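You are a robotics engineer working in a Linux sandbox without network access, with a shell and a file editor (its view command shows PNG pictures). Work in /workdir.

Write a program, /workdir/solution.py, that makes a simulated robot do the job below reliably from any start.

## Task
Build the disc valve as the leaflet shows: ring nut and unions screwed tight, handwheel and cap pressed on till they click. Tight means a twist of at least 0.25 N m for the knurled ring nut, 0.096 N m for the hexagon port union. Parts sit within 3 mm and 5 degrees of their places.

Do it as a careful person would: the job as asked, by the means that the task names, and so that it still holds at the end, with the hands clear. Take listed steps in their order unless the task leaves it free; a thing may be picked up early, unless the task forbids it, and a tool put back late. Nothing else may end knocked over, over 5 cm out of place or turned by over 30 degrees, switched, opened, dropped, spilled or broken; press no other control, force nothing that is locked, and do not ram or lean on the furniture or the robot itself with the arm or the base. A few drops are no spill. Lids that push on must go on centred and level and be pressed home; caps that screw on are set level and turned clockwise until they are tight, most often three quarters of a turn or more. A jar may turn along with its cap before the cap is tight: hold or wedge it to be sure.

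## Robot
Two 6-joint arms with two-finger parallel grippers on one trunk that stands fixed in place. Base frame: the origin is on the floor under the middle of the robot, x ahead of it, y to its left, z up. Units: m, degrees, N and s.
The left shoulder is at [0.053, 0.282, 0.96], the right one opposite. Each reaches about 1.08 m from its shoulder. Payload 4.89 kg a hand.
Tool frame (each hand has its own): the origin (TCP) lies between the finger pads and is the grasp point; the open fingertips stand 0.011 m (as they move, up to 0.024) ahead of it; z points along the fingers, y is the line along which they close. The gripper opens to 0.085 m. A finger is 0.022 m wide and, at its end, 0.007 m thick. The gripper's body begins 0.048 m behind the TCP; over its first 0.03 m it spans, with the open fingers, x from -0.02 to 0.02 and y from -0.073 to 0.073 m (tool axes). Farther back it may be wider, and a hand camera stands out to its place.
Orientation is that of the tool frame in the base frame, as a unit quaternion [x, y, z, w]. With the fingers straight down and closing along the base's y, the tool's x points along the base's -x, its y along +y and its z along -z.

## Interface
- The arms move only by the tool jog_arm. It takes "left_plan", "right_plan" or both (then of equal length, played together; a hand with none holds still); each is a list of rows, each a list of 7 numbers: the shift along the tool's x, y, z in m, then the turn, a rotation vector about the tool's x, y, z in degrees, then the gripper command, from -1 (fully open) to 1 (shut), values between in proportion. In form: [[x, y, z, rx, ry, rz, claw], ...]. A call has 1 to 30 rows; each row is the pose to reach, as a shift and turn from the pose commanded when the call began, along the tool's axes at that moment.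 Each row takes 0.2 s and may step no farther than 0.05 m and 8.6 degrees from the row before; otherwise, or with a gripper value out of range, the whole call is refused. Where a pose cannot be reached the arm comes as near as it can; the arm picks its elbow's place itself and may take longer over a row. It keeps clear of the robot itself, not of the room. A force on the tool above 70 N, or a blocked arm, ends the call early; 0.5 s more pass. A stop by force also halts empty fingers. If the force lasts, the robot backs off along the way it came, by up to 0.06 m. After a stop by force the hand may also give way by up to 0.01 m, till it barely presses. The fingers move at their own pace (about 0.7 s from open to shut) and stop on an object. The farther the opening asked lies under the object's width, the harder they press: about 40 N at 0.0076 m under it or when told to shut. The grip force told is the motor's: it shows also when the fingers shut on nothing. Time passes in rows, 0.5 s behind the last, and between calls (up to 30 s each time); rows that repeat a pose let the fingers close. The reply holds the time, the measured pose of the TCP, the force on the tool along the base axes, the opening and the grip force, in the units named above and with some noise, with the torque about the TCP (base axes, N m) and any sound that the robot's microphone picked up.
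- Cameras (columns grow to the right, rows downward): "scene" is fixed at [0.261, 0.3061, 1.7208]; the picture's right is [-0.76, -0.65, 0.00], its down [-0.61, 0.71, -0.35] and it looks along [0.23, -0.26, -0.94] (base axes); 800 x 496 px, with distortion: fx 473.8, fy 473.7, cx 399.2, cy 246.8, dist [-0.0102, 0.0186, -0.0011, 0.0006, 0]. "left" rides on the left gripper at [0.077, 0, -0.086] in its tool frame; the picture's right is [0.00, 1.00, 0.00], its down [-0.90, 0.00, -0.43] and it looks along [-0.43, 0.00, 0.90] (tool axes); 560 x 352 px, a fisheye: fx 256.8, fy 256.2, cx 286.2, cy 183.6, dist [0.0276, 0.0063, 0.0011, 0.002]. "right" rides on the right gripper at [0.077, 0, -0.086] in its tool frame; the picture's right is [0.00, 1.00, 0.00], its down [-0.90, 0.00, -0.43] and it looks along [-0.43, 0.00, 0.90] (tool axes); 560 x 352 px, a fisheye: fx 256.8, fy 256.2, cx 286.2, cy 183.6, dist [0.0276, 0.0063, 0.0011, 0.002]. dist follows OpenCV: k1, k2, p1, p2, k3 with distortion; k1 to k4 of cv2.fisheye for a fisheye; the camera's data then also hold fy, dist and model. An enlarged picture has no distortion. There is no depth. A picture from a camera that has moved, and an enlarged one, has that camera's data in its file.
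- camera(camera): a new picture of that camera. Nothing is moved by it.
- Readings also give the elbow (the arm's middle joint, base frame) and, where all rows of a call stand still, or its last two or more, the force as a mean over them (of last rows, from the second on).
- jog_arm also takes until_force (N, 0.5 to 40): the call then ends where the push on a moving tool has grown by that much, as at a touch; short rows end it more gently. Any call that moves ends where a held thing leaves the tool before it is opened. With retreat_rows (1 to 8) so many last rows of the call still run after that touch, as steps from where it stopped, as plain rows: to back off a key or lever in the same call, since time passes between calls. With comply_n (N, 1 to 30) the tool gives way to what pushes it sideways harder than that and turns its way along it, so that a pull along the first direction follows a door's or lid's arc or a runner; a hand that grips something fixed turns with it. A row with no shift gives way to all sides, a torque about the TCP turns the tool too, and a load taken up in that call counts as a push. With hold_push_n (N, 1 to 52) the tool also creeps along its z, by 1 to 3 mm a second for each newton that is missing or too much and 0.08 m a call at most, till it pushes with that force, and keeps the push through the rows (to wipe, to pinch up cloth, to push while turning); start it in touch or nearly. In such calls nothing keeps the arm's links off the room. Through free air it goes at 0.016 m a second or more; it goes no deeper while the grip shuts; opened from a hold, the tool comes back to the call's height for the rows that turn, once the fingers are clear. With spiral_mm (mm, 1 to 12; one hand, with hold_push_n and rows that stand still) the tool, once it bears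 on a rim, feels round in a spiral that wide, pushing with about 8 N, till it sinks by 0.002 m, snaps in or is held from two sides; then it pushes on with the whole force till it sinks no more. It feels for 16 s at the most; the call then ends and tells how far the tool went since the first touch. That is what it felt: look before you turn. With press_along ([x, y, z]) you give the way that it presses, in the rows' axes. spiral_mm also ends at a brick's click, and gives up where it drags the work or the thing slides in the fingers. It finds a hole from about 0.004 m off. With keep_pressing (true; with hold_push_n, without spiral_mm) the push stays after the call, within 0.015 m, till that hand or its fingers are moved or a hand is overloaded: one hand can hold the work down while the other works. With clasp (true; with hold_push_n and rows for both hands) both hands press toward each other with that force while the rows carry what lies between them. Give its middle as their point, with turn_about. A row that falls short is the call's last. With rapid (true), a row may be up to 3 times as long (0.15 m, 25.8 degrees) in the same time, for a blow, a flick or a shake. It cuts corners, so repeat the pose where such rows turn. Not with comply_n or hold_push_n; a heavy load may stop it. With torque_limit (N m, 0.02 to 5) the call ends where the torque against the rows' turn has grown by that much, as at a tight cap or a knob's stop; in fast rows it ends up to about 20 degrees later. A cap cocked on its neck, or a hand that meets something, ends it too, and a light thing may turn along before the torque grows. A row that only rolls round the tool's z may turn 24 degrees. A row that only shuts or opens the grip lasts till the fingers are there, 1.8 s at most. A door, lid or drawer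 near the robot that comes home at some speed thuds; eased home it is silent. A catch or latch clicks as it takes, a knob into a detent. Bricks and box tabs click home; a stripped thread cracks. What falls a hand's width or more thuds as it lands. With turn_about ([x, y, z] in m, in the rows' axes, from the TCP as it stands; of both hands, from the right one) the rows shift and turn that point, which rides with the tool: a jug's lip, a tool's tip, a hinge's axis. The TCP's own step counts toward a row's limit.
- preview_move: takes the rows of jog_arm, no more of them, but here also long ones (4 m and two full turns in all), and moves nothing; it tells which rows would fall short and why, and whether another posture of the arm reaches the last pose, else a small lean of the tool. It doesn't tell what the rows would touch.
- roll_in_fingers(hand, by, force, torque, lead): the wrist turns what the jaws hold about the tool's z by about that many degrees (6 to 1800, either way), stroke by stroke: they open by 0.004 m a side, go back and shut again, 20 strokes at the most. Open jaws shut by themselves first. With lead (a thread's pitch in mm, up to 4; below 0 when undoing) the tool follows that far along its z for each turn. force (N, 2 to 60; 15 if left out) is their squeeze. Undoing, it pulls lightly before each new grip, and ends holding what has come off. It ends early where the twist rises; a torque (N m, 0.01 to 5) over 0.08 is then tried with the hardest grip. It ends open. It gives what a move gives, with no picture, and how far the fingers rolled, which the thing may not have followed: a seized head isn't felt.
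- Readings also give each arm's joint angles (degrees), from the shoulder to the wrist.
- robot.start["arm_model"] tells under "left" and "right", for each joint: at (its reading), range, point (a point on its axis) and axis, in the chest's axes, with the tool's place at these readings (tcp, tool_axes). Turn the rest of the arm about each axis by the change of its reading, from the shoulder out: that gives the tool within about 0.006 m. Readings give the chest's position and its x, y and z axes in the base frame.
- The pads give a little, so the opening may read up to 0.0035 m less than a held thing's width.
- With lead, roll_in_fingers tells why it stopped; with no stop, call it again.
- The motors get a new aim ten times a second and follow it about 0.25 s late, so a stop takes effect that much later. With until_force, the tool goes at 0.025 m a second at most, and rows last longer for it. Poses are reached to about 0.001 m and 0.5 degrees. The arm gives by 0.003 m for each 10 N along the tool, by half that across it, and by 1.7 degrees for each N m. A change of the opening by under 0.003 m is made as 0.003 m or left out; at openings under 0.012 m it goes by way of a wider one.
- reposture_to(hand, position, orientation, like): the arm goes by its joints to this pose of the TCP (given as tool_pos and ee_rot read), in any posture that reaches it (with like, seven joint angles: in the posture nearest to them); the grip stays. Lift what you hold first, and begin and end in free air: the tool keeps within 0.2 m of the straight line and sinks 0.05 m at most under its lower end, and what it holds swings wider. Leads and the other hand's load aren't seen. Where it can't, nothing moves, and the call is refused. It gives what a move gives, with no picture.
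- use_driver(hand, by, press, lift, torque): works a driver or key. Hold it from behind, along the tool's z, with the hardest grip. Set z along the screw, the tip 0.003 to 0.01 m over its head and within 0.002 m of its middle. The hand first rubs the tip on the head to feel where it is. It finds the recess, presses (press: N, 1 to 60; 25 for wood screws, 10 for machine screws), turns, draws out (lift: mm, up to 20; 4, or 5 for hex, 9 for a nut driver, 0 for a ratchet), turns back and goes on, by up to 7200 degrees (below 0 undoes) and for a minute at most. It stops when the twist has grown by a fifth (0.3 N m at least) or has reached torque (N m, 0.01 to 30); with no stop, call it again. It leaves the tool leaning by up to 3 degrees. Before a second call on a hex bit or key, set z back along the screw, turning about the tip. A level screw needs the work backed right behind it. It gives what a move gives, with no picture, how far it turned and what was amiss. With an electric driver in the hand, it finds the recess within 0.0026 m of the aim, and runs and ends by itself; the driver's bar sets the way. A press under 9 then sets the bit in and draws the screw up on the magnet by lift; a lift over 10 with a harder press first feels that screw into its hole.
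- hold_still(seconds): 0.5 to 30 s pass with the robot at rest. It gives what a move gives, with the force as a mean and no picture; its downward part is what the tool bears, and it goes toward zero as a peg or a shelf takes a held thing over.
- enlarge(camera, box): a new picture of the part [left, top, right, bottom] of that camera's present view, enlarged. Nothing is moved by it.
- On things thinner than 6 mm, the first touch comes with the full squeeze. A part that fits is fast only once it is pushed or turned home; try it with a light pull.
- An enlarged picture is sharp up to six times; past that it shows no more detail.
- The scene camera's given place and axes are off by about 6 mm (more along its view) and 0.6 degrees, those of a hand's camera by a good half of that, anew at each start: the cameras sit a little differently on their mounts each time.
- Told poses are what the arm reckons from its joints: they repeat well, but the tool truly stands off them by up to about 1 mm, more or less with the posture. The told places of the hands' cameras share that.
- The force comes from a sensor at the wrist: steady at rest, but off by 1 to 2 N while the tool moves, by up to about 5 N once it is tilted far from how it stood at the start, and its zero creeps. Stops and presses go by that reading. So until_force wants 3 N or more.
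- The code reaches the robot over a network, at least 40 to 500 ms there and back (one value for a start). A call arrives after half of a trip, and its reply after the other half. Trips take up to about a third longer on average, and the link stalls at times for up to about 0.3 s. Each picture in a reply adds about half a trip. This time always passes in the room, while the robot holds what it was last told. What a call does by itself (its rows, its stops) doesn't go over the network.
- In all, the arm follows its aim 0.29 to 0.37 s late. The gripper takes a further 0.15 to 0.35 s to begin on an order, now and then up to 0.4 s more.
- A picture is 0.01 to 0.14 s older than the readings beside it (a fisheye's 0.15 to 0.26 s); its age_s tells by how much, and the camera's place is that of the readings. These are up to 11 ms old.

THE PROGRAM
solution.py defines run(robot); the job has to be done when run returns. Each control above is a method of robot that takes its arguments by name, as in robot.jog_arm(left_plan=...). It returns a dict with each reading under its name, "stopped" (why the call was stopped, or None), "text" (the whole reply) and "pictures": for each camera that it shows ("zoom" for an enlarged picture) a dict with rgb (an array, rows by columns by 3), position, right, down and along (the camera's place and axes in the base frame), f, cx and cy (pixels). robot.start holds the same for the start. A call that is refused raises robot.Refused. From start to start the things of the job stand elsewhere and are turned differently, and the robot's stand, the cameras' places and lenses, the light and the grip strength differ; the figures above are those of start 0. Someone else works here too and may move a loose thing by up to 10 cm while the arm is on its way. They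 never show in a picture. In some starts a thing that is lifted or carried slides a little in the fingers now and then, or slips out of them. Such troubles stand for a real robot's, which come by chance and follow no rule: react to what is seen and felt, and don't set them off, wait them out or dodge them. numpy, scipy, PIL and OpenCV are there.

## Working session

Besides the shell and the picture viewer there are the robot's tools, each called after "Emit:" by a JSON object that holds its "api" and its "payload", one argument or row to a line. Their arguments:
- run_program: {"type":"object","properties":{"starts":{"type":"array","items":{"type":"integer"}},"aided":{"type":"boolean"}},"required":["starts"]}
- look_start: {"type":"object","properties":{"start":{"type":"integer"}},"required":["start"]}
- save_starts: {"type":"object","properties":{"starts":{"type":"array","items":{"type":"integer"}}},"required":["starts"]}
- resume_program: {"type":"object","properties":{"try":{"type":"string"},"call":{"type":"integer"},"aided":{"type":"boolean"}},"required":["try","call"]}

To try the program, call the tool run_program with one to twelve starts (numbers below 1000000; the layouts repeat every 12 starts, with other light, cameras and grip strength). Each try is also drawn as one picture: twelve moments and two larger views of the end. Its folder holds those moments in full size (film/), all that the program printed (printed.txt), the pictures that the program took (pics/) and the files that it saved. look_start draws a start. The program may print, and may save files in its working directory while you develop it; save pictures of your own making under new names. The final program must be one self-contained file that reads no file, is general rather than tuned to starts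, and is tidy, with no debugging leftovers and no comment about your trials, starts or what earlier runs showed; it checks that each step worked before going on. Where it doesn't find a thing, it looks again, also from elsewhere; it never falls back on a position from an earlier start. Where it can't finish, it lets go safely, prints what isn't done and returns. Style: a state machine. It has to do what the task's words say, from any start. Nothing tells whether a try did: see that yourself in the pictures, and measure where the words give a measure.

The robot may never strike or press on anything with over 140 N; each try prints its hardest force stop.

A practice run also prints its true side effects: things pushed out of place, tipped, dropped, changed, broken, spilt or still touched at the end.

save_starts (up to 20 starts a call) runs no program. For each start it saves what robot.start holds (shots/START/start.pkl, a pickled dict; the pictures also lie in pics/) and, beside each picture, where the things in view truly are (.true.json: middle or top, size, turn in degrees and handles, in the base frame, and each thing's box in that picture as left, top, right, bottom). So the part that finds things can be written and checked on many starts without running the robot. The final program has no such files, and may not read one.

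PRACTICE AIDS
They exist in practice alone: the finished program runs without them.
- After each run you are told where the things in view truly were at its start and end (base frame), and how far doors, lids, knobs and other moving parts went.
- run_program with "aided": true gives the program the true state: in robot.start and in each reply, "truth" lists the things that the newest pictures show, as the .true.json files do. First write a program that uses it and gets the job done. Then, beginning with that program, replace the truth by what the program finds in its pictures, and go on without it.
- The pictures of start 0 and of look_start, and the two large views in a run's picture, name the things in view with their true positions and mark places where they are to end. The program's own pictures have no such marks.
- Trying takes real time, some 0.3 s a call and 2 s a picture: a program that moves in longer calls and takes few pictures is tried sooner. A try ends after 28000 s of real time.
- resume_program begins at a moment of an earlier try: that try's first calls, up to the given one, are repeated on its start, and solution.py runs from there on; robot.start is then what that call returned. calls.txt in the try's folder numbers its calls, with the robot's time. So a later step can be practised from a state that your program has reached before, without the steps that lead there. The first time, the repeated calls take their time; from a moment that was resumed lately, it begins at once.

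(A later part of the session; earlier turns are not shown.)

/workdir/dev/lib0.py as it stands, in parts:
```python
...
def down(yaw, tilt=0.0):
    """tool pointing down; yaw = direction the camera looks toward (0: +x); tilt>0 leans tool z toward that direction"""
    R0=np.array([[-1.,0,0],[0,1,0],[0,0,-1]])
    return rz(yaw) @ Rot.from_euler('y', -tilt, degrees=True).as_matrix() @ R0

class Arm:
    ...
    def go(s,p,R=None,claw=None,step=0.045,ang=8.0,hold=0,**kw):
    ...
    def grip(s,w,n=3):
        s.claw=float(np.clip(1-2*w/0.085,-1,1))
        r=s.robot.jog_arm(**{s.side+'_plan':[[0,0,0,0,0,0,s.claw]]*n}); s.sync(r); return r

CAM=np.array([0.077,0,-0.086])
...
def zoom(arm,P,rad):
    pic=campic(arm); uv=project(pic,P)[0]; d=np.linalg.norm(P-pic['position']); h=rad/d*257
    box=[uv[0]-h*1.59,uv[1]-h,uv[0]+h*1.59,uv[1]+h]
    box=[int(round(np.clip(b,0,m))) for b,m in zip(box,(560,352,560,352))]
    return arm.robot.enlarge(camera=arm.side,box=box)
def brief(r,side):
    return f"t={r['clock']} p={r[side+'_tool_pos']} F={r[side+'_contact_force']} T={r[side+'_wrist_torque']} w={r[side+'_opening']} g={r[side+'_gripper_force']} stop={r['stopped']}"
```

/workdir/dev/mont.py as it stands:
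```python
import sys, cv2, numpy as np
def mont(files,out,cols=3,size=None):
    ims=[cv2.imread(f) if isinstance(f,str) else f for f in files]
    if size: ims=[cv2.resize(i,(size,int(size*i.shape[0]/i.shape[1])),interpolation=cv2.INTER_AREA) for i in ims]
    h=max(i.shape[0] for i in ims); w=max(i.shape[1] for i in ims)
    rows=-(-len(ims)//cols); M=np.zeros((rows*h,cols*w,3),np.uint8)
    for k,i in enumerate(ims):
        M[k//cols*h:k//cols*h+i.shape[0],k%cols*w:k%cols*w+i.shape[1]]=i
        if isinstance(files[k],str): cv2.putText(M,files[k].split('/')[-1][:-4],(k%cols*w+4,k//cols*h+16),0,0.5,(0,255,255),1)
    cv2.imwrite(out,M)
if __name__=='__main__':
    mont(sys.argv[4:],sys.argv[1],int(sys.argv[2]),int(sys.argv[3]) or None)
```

View /workdir/dev/a.png

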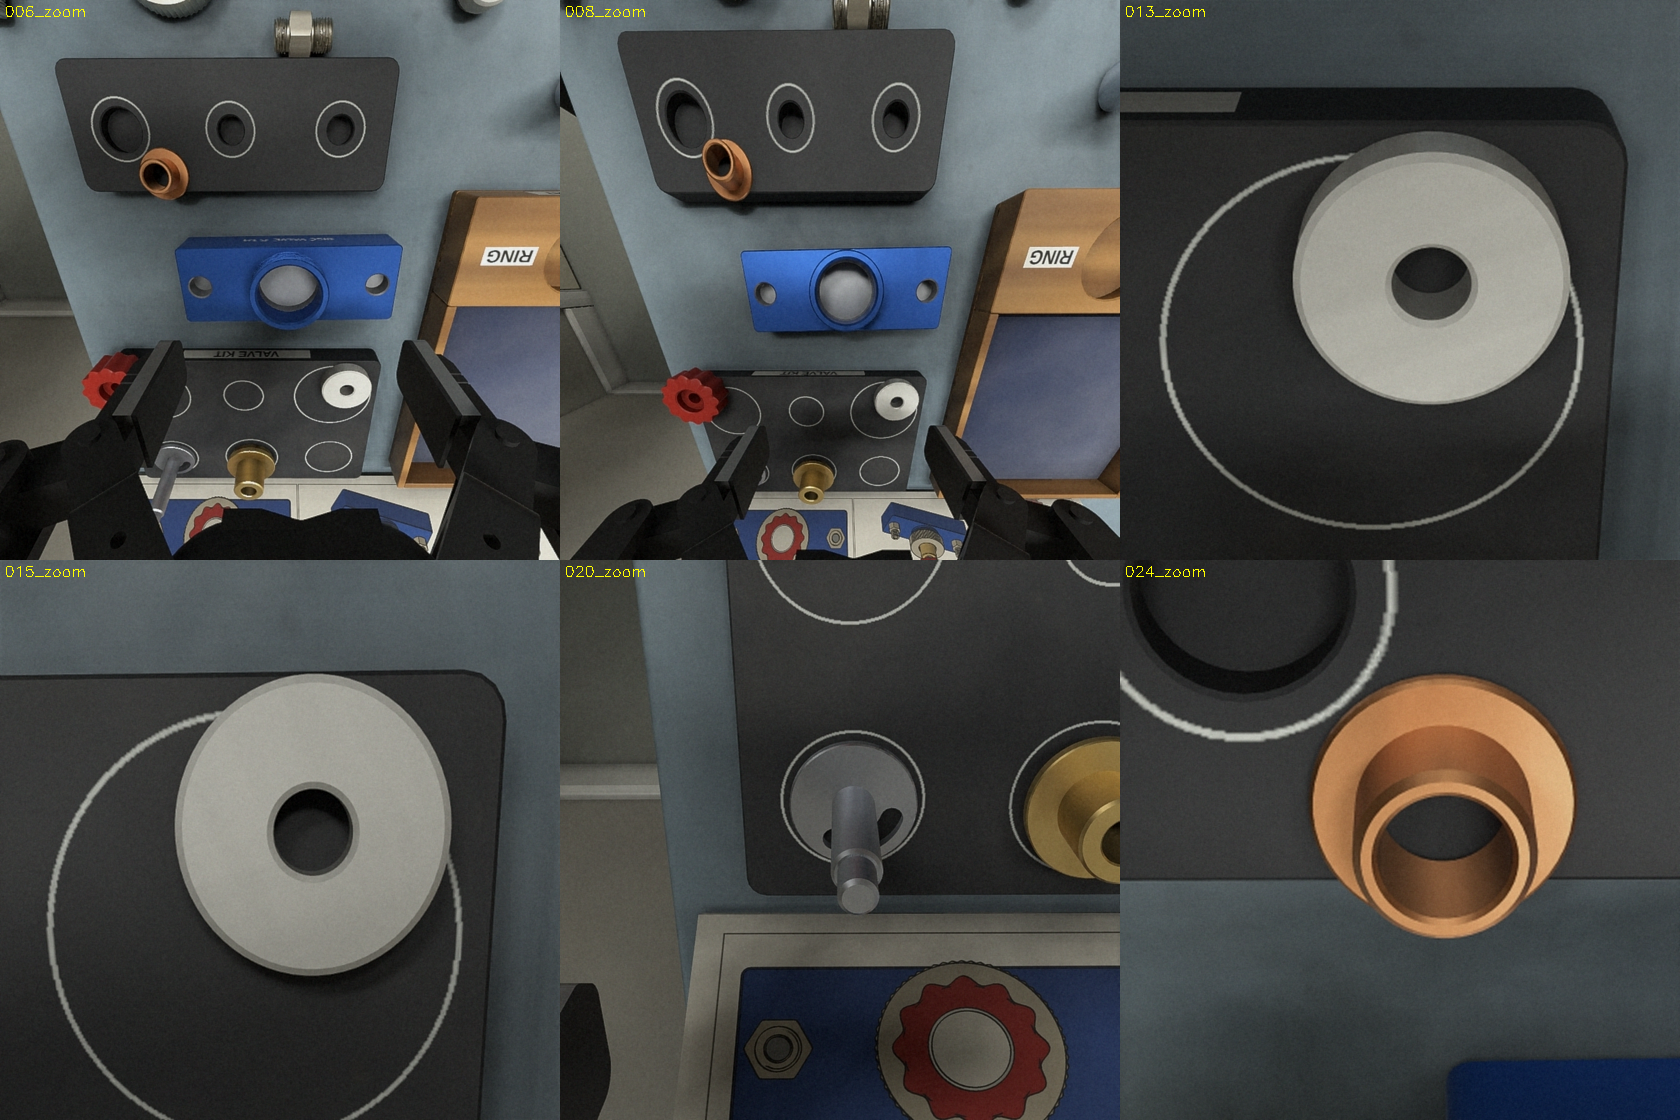

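View /workdir/dev/b.png

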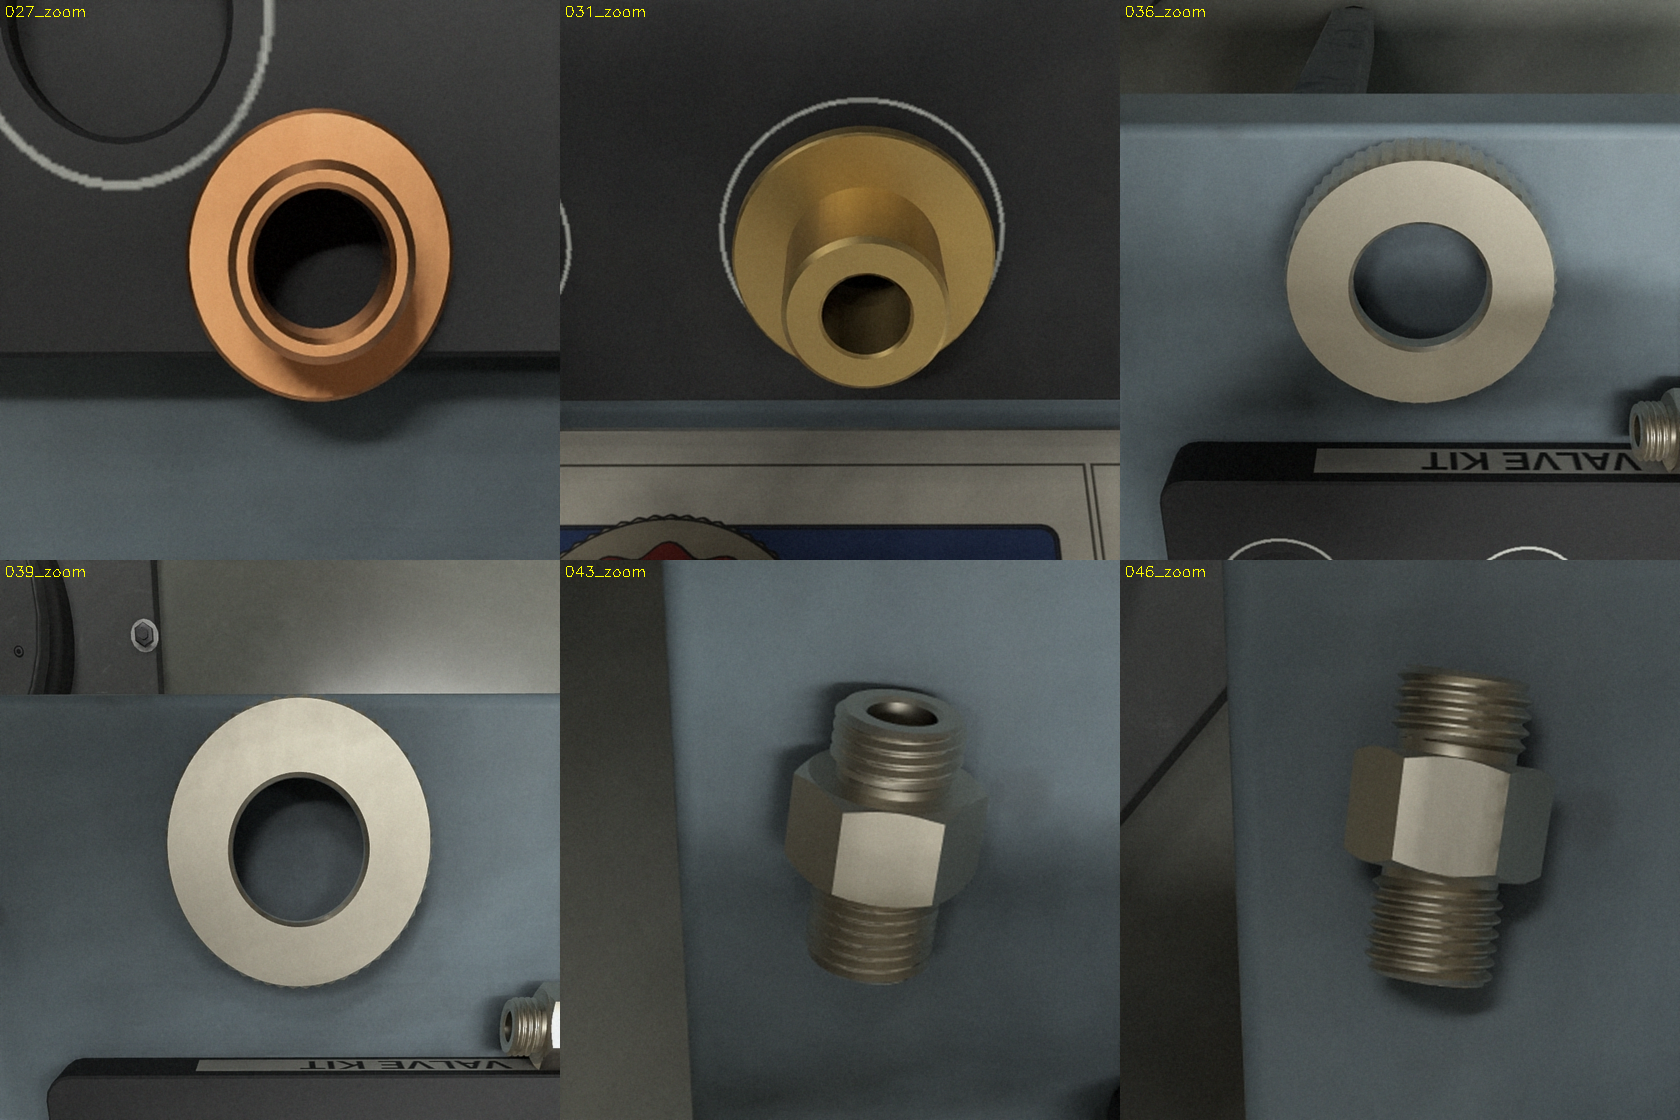

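View /workdir/dev/c.png

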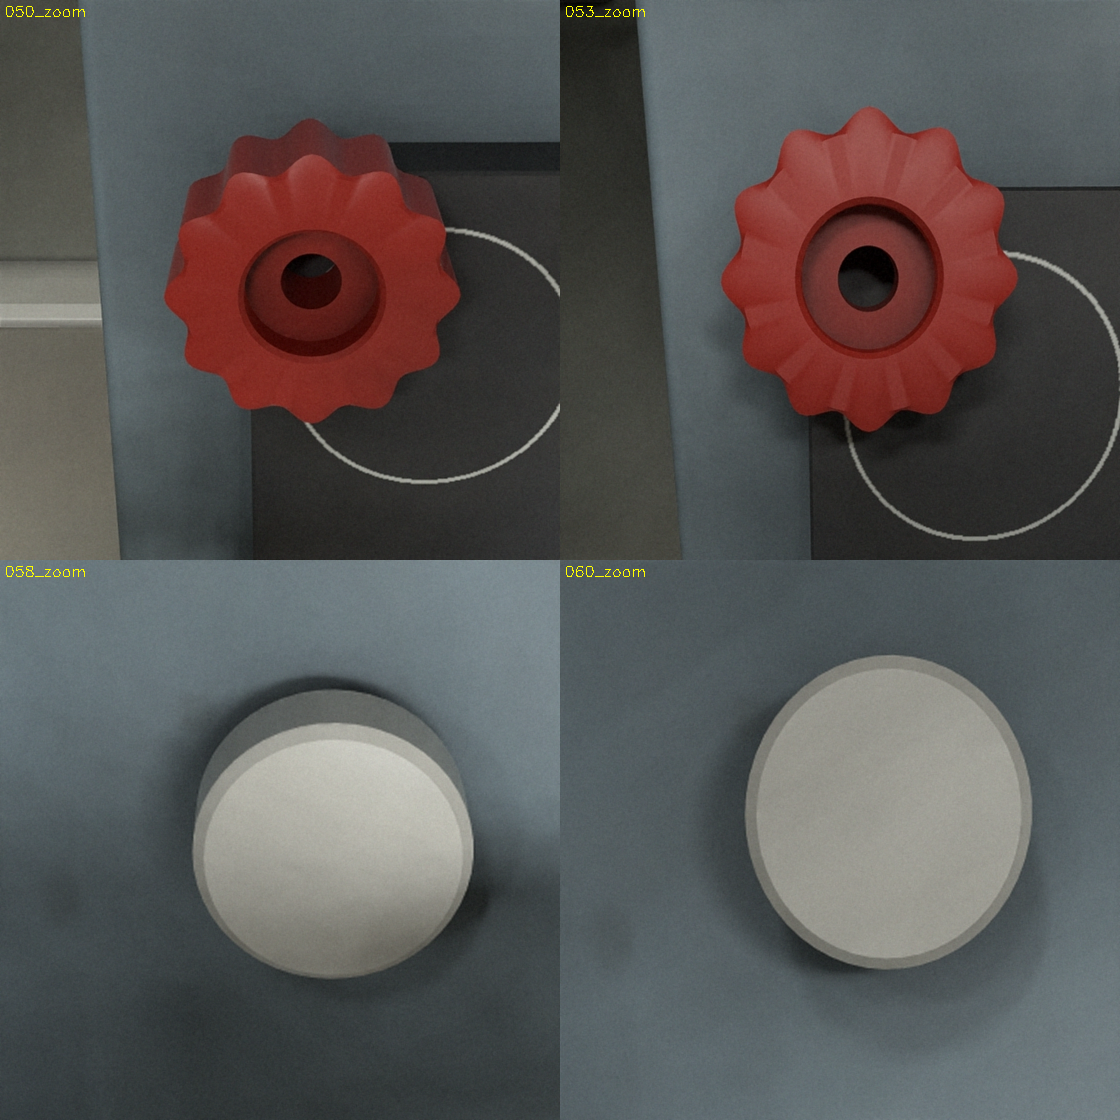

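```bash
cd /workdir; cat > dev/e2.py <<'EOF'
def run(robot):
    L=Arm(robot,'left'); Rr=Arm(robot,'right')
    T={}
    for t in robot.start['truth']:
        T.setdefault(t['name'],[]).append(t)
    # leaflet close-ups
    sc=robot.start['pictures']['scene']
    L.go([0.55,0.10,0.95],down(-45,35))
    L.go([0.60,0.03,0.88],down(-45,35))
    r=robot.camera(camera='left')
    for box in ([130,120,210,200],[200,120,280,200],[270,120,350,200],[130,180,210,260],[200,180,280,260],[270,180,350,260],[200,60,280,140],[270,60,350,140],[130,60,210,140]):
        robot.enlarge(camera='left',box=box)
    L.go([0.5,0.1,0.95],down(-45))
    # right camera looks along +y
    Rv=down(90,64.5)
    spot=np.array([0.42,0.05,1.0])
    Rr.go([0.42,-0.3,1.05],down(90))
    campos=spot+[0,-0.22,0]
    r=Rr.go(campos-Rv@CAM,Rv); print(brief(r,'right'),r['right_joint angles'])
    for name,zg,yaw in [('white valve seat',0.769+0.004,-45),('slotted valve spindle',0.812,-45),('bronze thrust bearing',0.781,-45),('brass valve bonnet',0.794,-45),('knurled ring nut',0.762,-45),('red valve handwheel',0.783,-45),('white handwheel cap',0.766,-45)]:
        t=T[name][-1]; c=np.array(t['centre']); R=down(yaw)
        L.go([c[0],c[1],0.87],R)
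        L.grip(min(0.085,t['size'][0]+0.02))
        r=L.go([c[0],c[1],zg],R,until_force=6); print(name,brief(r,'left'))
        r=L.grip(0,1); print(name,brief(r,'left'))
        p0=L.p.copy()
        L.go([c[0],c[1],0.87],R)
        r=L.go(spot+[0,0,0.018],down(0),hold=2); print(brief(r,'left'))
        r=L.go(spot+[0,0,0.018],down(-90),hold=2); 
        r=L.go(spot+[0,0,0.018],down(0),hold=2) if 0 else r
        zoom(Rr,spot if 'spindle' not in name else spot-[0,0,0.015],max(t['size'])*0.65)
        Rt=down(-90,45)
        r=L.go(spot-Rt[:,2]*0.018,Rt,hold=2); print(brief(r,'left'))
        zoom(Rr,spot if 'spindle' not in name else spot+Rt[:,2]*0.015,max(t['size'])*0.65)
        L.go([c[0],c[1],0.87],R)
        r=L.go(p0+[0,0,0.001],R); print(brief(r,'left'))
        L.grip(min(0.085,t['size'][0]+0.02))
        L.go([c[0],c[1],0.87],R)
EOF
cat dev/lib0.py dev/e2.py > solution.py
```

```text
(no output)
```

Emit:
{"api": "run_program", "payload": {
  "starts": [0],
  "aided": true
}}

```text
start 0: the program ran to its end; ended at 190 s after 113 calls; force stops 2, the hardest at 107 N; side effects: none; picture: runs/005_start0/film.png
truly, at the start (base frame, m): blue valve body middle [0.514, 0.05, 0.759], turned -134.0 degrees; white valve seat middle [0.604, 0.021, 0.761], turned 126.0 degrees; slotted valve spindle middle [0.566, -0.141, 0.781], turned -24.0 degrees; bronze thrust bearing middle [0.423, 0.047, 0.763], turned -79.0 degrees; brass valve bonnet middle [0.614, -0.093, 0.771], turned 148.0 degrees; knurled ring nut middle [0.363, 0.124, 0.747], turned 145.0 degrees; hexagon port union middle [0.431, 0.141, 0.749], turned 135.0 degrees; hexagon port union middle [0.314, 0.056, 0.748], turned 37.0 degrees; red valve handwheel middle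 [0.484, -0.091, 0.765], turned 135.0 degrees; white handwheel cap middle [0.474, 0.213, 0.748], turned 29.0 degrees; steel plug gauge middle [0.547, 0.229, 0.78], turned 169.0 degrees; steel ring gauge middle [0.619, 0.308, 0.751], turned -121.0 degrees; wooden gauge case middle [0.704, 0.136, 0.753], turned -135.0 degrees; disc valve leaflet middle [0.778, -0.127, 0.873], turned -135.0 degrees; black kit board middle [0.587, -0.066, 0.748], turned -135.0 degrees; black kit board middle [0.434, 0.088, 0.748], turned -135.0 degrees
truly, at the end (base frame, m): blue valve body middle [0.514, 0.05, 0.759], turned -134.0 degrees; white valve seat middle [0.604, 0.021, 0.761], turned 126.0 degrees; slotted valve spindle middle [0.566, -0.141, 0.781], turned -24.0 degrees; bronze thrust bearing middle [0.423, 0.047, 0.763], turned -79.0 degrees; brass valve bonnet middle [0.615, -0.092, 0.771], turned 147.0 degrees; knurled ring nut middle [0.363, 0.124, 0.747], turned 145.0 degrees; hexagon port union middle [0.431, 0.141, 0.749], turned 135.0 degrees; hexagon port union middle [0.314, 0.056, 0.748], turned 37.0 degrees; red valve handwheel middle [0.484, -0.09, 0.765], turned 135.0 degrees; white handwheel cap middle [0.474, 0.214, 0.748], turned 28.0 degrees; steel plug gauge middle [0.547, 0.229, 0.78], turned 169.0 degrees; black kit board middle [0.434, 0.088, 0.748], turned -135.0 degrees; steel ring gauge middle [0.619, 0.308, 0.751], turned -121.0 degrees; wooden gauge case middle [0.704, 0.136, 0.753], turned -135.0 degrees; black kit board middle [0.587, -0.066, 0.748], turned -135.0 degrees; disc valve leaflet middle [0.778, -0.127, 0.873], turned -135.0 degrees
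F=[-0.2, -0.9, 0.4] T=[0.13, -0.02, 0.02] w=0.0 g=32.5 stop=None
t=77.2 p=[0.53, -0.0925, 0.8779] F=[-0.9, -0.4, 0.4] T=[0.05, -0.14, 0.0] w=0.0 g=32.6 stop=None
brass valve bonnet t=87.7 p=[0.614, -0.0939, 0.7941] F=[-0.1, -1.3, 0.8] T=[0.18, 0.0, 0.03] w=0.0612 g=0.0 stop=None
brass valve bonnet t=89.3 p=[0.6141, -0.0938, 0.7941] F=[-0.1, -1.3, 0.0] T=[0.15, 0.01, 0.01] w=0.024 g=39.6 stop=None
t=92.8 p=[0.4436, 0.0343, 0.9898] F=[2.8, 0.0, -3.2] T=[0.11, 0.14, 0.18] w=0.024 g=39.5 stop=stopped in row 8 (right hand): the force on the tool passed its limit at 86 N (the readings are from after the stop) (hand on the other arm); the commanded pose is now the measured one
t=99.2 p=[0.42, 0.0625, 1.0129] F=[-1.8, -1.6, -2.1] T=[0.09, -0.09, 0.2] w=0.024 g=39.9 stop=None
t=103.2 p=[0.6151, -0.0927, 0.7953] F=[0.4, 0.0, -0.7] T=[-0.01, 0.06, 0.02] w=0.024 g=39.9 stop=None
knurled ring nut t=116.2 p=[0.3626, 0.1243, 0.7626] F=[0.2, -0.1, 0.3] T=[0.02, 0.03, 0.01] w=0.074 g=0.1 stop=None
knurled ring nut t=118.5 p=[0.3625, 0.1243, 0.7626] F=[0.0, 0.1, 0.7] T=[-0.01, 0.0, 0.02] w=0.054 g=39.3 stop=None
t=122.4 p=[0.4203, 0.0493, 1.0173] F=[-0.3, 0.0, -0.9] T=[-0.02, -0.04, 0.0] w=0.054 g=39.6 stop=None
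t=128.8 p=[0.4198, 0.0634, 1.0129] F=[-1.9, -2.0, -1.9] T=[0.13, -0.1, 0.22] w=0.054 g=39.8 stop=None
t=132.9 p=[0.3619, 0.1243, 0.7642] F=[-0.8, -1.0, -0.7] T=[0.13, -0.11, 0.02] w=0.054 g=39.0 stop=None
red valve handwheel t=140.8 p=[0.4195, 0.0232, 0.8696] F=[0.3, -0.6, 0.1] T=[0.1, 0.06, 0.0] w=0.0624 g=0.1 stop=None
red valve handwheel t=142.8 p=[0.4195, 0.0232, 0.8696] F=[0.2, -0.5, -0.1] T=[0.07, 0.05, 0.0] w=0.0 g=32.3 stop=None
t=146.4 p=[0.42, 0.0495, 1.0183] F=[-0.6, 0.0, -0.3] T=[0.0, -0.08, 0.0] w=0.0 g=32.2 stop=None
t=152.8 p=[0.4199, 0.0627, 1.0128] F=[-2.3, -1.4, -0.7] T=[0.08, -0.13, 0.26] w=0.0 g=33.1 stop=None
t=157.0 p=[0.4691, -0.0526, 0.9064] F=[-1.0, 11.3, 10.5] T=[-1.85, 0.16, -0.25] w=0.0 g=32.3 stop=None
white handwheel cap t=170.3 p=[0.4744, 0.2126, 0.766] F=[-0.8, -1.4, 0.6] T=[0.19, -0.1, 0.03] w=0.044 g=0.0 stop=None
white handwheel cap t=171.9 p=[0.4743, 0.2127, 0.766] F=[-0.6, -1.3, 0.6] T=[0.19, -0.08, 0.03] w=0.0236 g=40.1 stop=None
t=175.9 p=[0.4196, 0.05, 1.0177] F=[0.2, -0.3, 0.9] T=[0.03, 0.05, 0.0] w=0.0236 g=39.8 stop=None
t=182.3 p=[0.42, 0.0631, 1.0121] F=[-2.5, -0.8, -0.1] T=[0.07, -0.15, 0.29] w=0.0236 g=40.0 stop=None
t=186.4 p=[0.4745, 0.2129, 0.7672] F=[-1.3, -0.1, -0.1] T=[0.02, -0.17, 0.02] w=0.0236 g=39.5 stop=None
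```

```bash
cd /workdir; cat runs/005_start0/printed.txt | head -20; ls runs/005_start0/pics/*.png | tr '\n' ' '; z=(runs/005_start0/pics/*zoom.png); python3 dev/mont.py dev/a.png 3 0 ${z[@]:0:9};  python3 dev/mont.py dev/b.png 4 420 ${z[@]:9:14}
```

```text
t=14.2 p=[0.4193, -0.0586, 1.0324] F=[0.8, 0.9, 3.0] T=[-0.46, -0.07, 0.12] w=0.0853 g=0.1 stop=None [1.5, -5.1, 0.0, 134.6, 131.6, 25.7, -87.3]
white valve seat t=23.3 p=[0.604, 0.0207, 0.7756] F=[0.1, 0.3, 0.9] T=[-0.08, 0.0, 0.03] w=0.0564 g=0.4 stop=stopped in row 3 (left hand): the force on the tool changed by as much as was asked; the commanded pose now lies on the row's line, as far along as the tool got
white valve seat t=24.9 p=[0.6043, 0.0204, 0.7793] F=[-2.4, 1.0, 9.1] T=[0.02, 0.11, -0.01] w=0.0356 g=40.2 stop=None
t=28.9 p=[0.4205, 0.0506, 1.0184] F=[-0.4, 0.8, -0.3] T=[-0.11, -0.05, 0.0] w=0.0356 g=39.3 stop=None
t=35.2 p=[0.4197, 0.0626, 1.0128] F=[-2.0, -1.5, -1.3] T=[0.04, -0.1, 0.23] w=0.0356 g=40.5 stop=None
t=39.2 p=[0.6046, 0.0199, 0.7808] F=[0.1, 0.0, 0.1] T=[0.01, 0.0, 0.02] w=0.0356 g=39.7 stop=None
slotted valve spindle t=46.5 p=[0.5669, -0.1411, 0.8635] F=[-0.9, 0.2, 0.0] T=[-0.03, -0.12, 0.02] w=0.0564 g=0.2 stop=None
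slotted valve spindle t=48.4 p=[0.567, -0.1411, 0.8636] F=[-0.7, 0.0, 0.3] T=[0.01, -0.1, 0.02] w=0.0 g=32.2 stop=None
t=51.0 p=[0.5036, -0.0486, 0.921] F=[25.6, -11.1, -30.8] T=[1.26, 1.67, 1.09] w=0.0 g=32.0 stop=stopped in row 5 (right hand): the force on the tool passed its limit at 107 N (the readings are from after the stop) (hand on the other arm); the commanded pose is now the measured one
t=56.7 p=[0.4199, 0.0625, 1.0133] F=[-1.4, -1.3, -1.4] T=[0.01, -0.04, 0.17] w=0.0 g=31.8 stop=None
t=60.6 p=[0.5582, -0.1296, 0.8783] F=[-0.2, 0.2, 0.3] T=[-0.04, -0.02, 0.03] w=0.0 g=32.4 stop=None
bronze thrust bearing t=68.0 p=[0.53, -0.0933, 0.8766] F=[0.3, -1.1, -0.1] T=[0.16, 0.06, 0.02] w=0.046 g=0.1 stop=None
bronze thrust bearing t=70.4 p=[0.53, -0.0933, 0.8766] F=[0.2, -0.9, 0.2] T=[0.13, 0.03, 0.02] w=0.0 g=32.8 stop=None
t=72.5 p=[0.53, -0.0933, 0.8766] F=[0.1, -1.2, 0.3] T=[0.17, 0.02, 0.03] w=0.0 g=32.1 stop=None
t=74.8 p=[0.53, -0.0933, 0.8766] F=[-0.2, -0.9, 0.4] T=[0.13, -0.02, 0.02] w=0.0 g=32.5 stop=None
t=77.2 p=[0.53, -0.0925, 0.8779] F=[-0.9, -0.4, 0.4] T=[0.05, -0.14, 0.0] w=0.0 g=32.6 stop=None
brass valve bonnet t=87.7 p=[0.614, -0.0939, 0.7941] F=[-0.1, -1.3, 0.8] T=[0.18, 0.0, 0.03] w=0.0612 g=0.0 stop=None
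brass valve bonnet t=89.3 p=[0.6141, -0.0938, 0.7941] F=[-0.1, -1.3, 0.0] T=[0.15, 0.01, 0.01] w=0.024 g=39.6 stop=None
t=92.8 p=[0.4436, 0.0343, 0.9898] F=[2.8, 0.0, -3.2] T=[0.11, 0.14, 0.18] w=0.024 g=39.5 stop=stopped in row 8 (right hand): the force on the tool passed its limit at 86 N (the readings are from after the stop) (hand on the other arm); the commanded pose is now the measured one
t=99.2 p=[0.42, 0.0625, 1.0129] F=[-1.8, -1.6, -2.1] T=[0.09, -0.09, 0.2] w=0.024 g=39.9 stop=None
runs/005_start0/pics/000_left.png runs/005_start0/pics/000_right.png runs/005_start0/pics/000_scene.png runs/005_start0/pics/003_left.png runs/005_start0/pics/004_zoom.png runs/005_start0/pics/005_zoom.png runs/005_start0/pics/006_zoom.png runs/005_start0/pics/007_zoom.png runs/005_start0/pics/009_zoom.png runs/005_start0/pics/010_zoom.png runs/005_start0/pics/011_zoom.png runs/005_start0/pics/012_zoom.png runs/005_start0/pics/013_zoom.png runs/005_start0/pics/028_zoom.png runs/005_start0/pics/031_zoom.png runs/005_start0/pics/046_zoom.png runs/005_start0/pics/048_zoom.png runs/005_start0/pics/063_zoom.png runs/005_start0/pics/065_zoom.png runs/005_start0/pics/081_zoom.png runs/005_start0/pics/084_zoom.png runs/005_start0/pics/100_zoom.png runs/005_start0/pics/102_zoom.png runs/005_start0/pics/117_zoom.png runs/005_start0/pics/119_zoom.png runs/005_start0/pics/134_zoom.png runs/005_start0/pics/136_zoom.png 
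```

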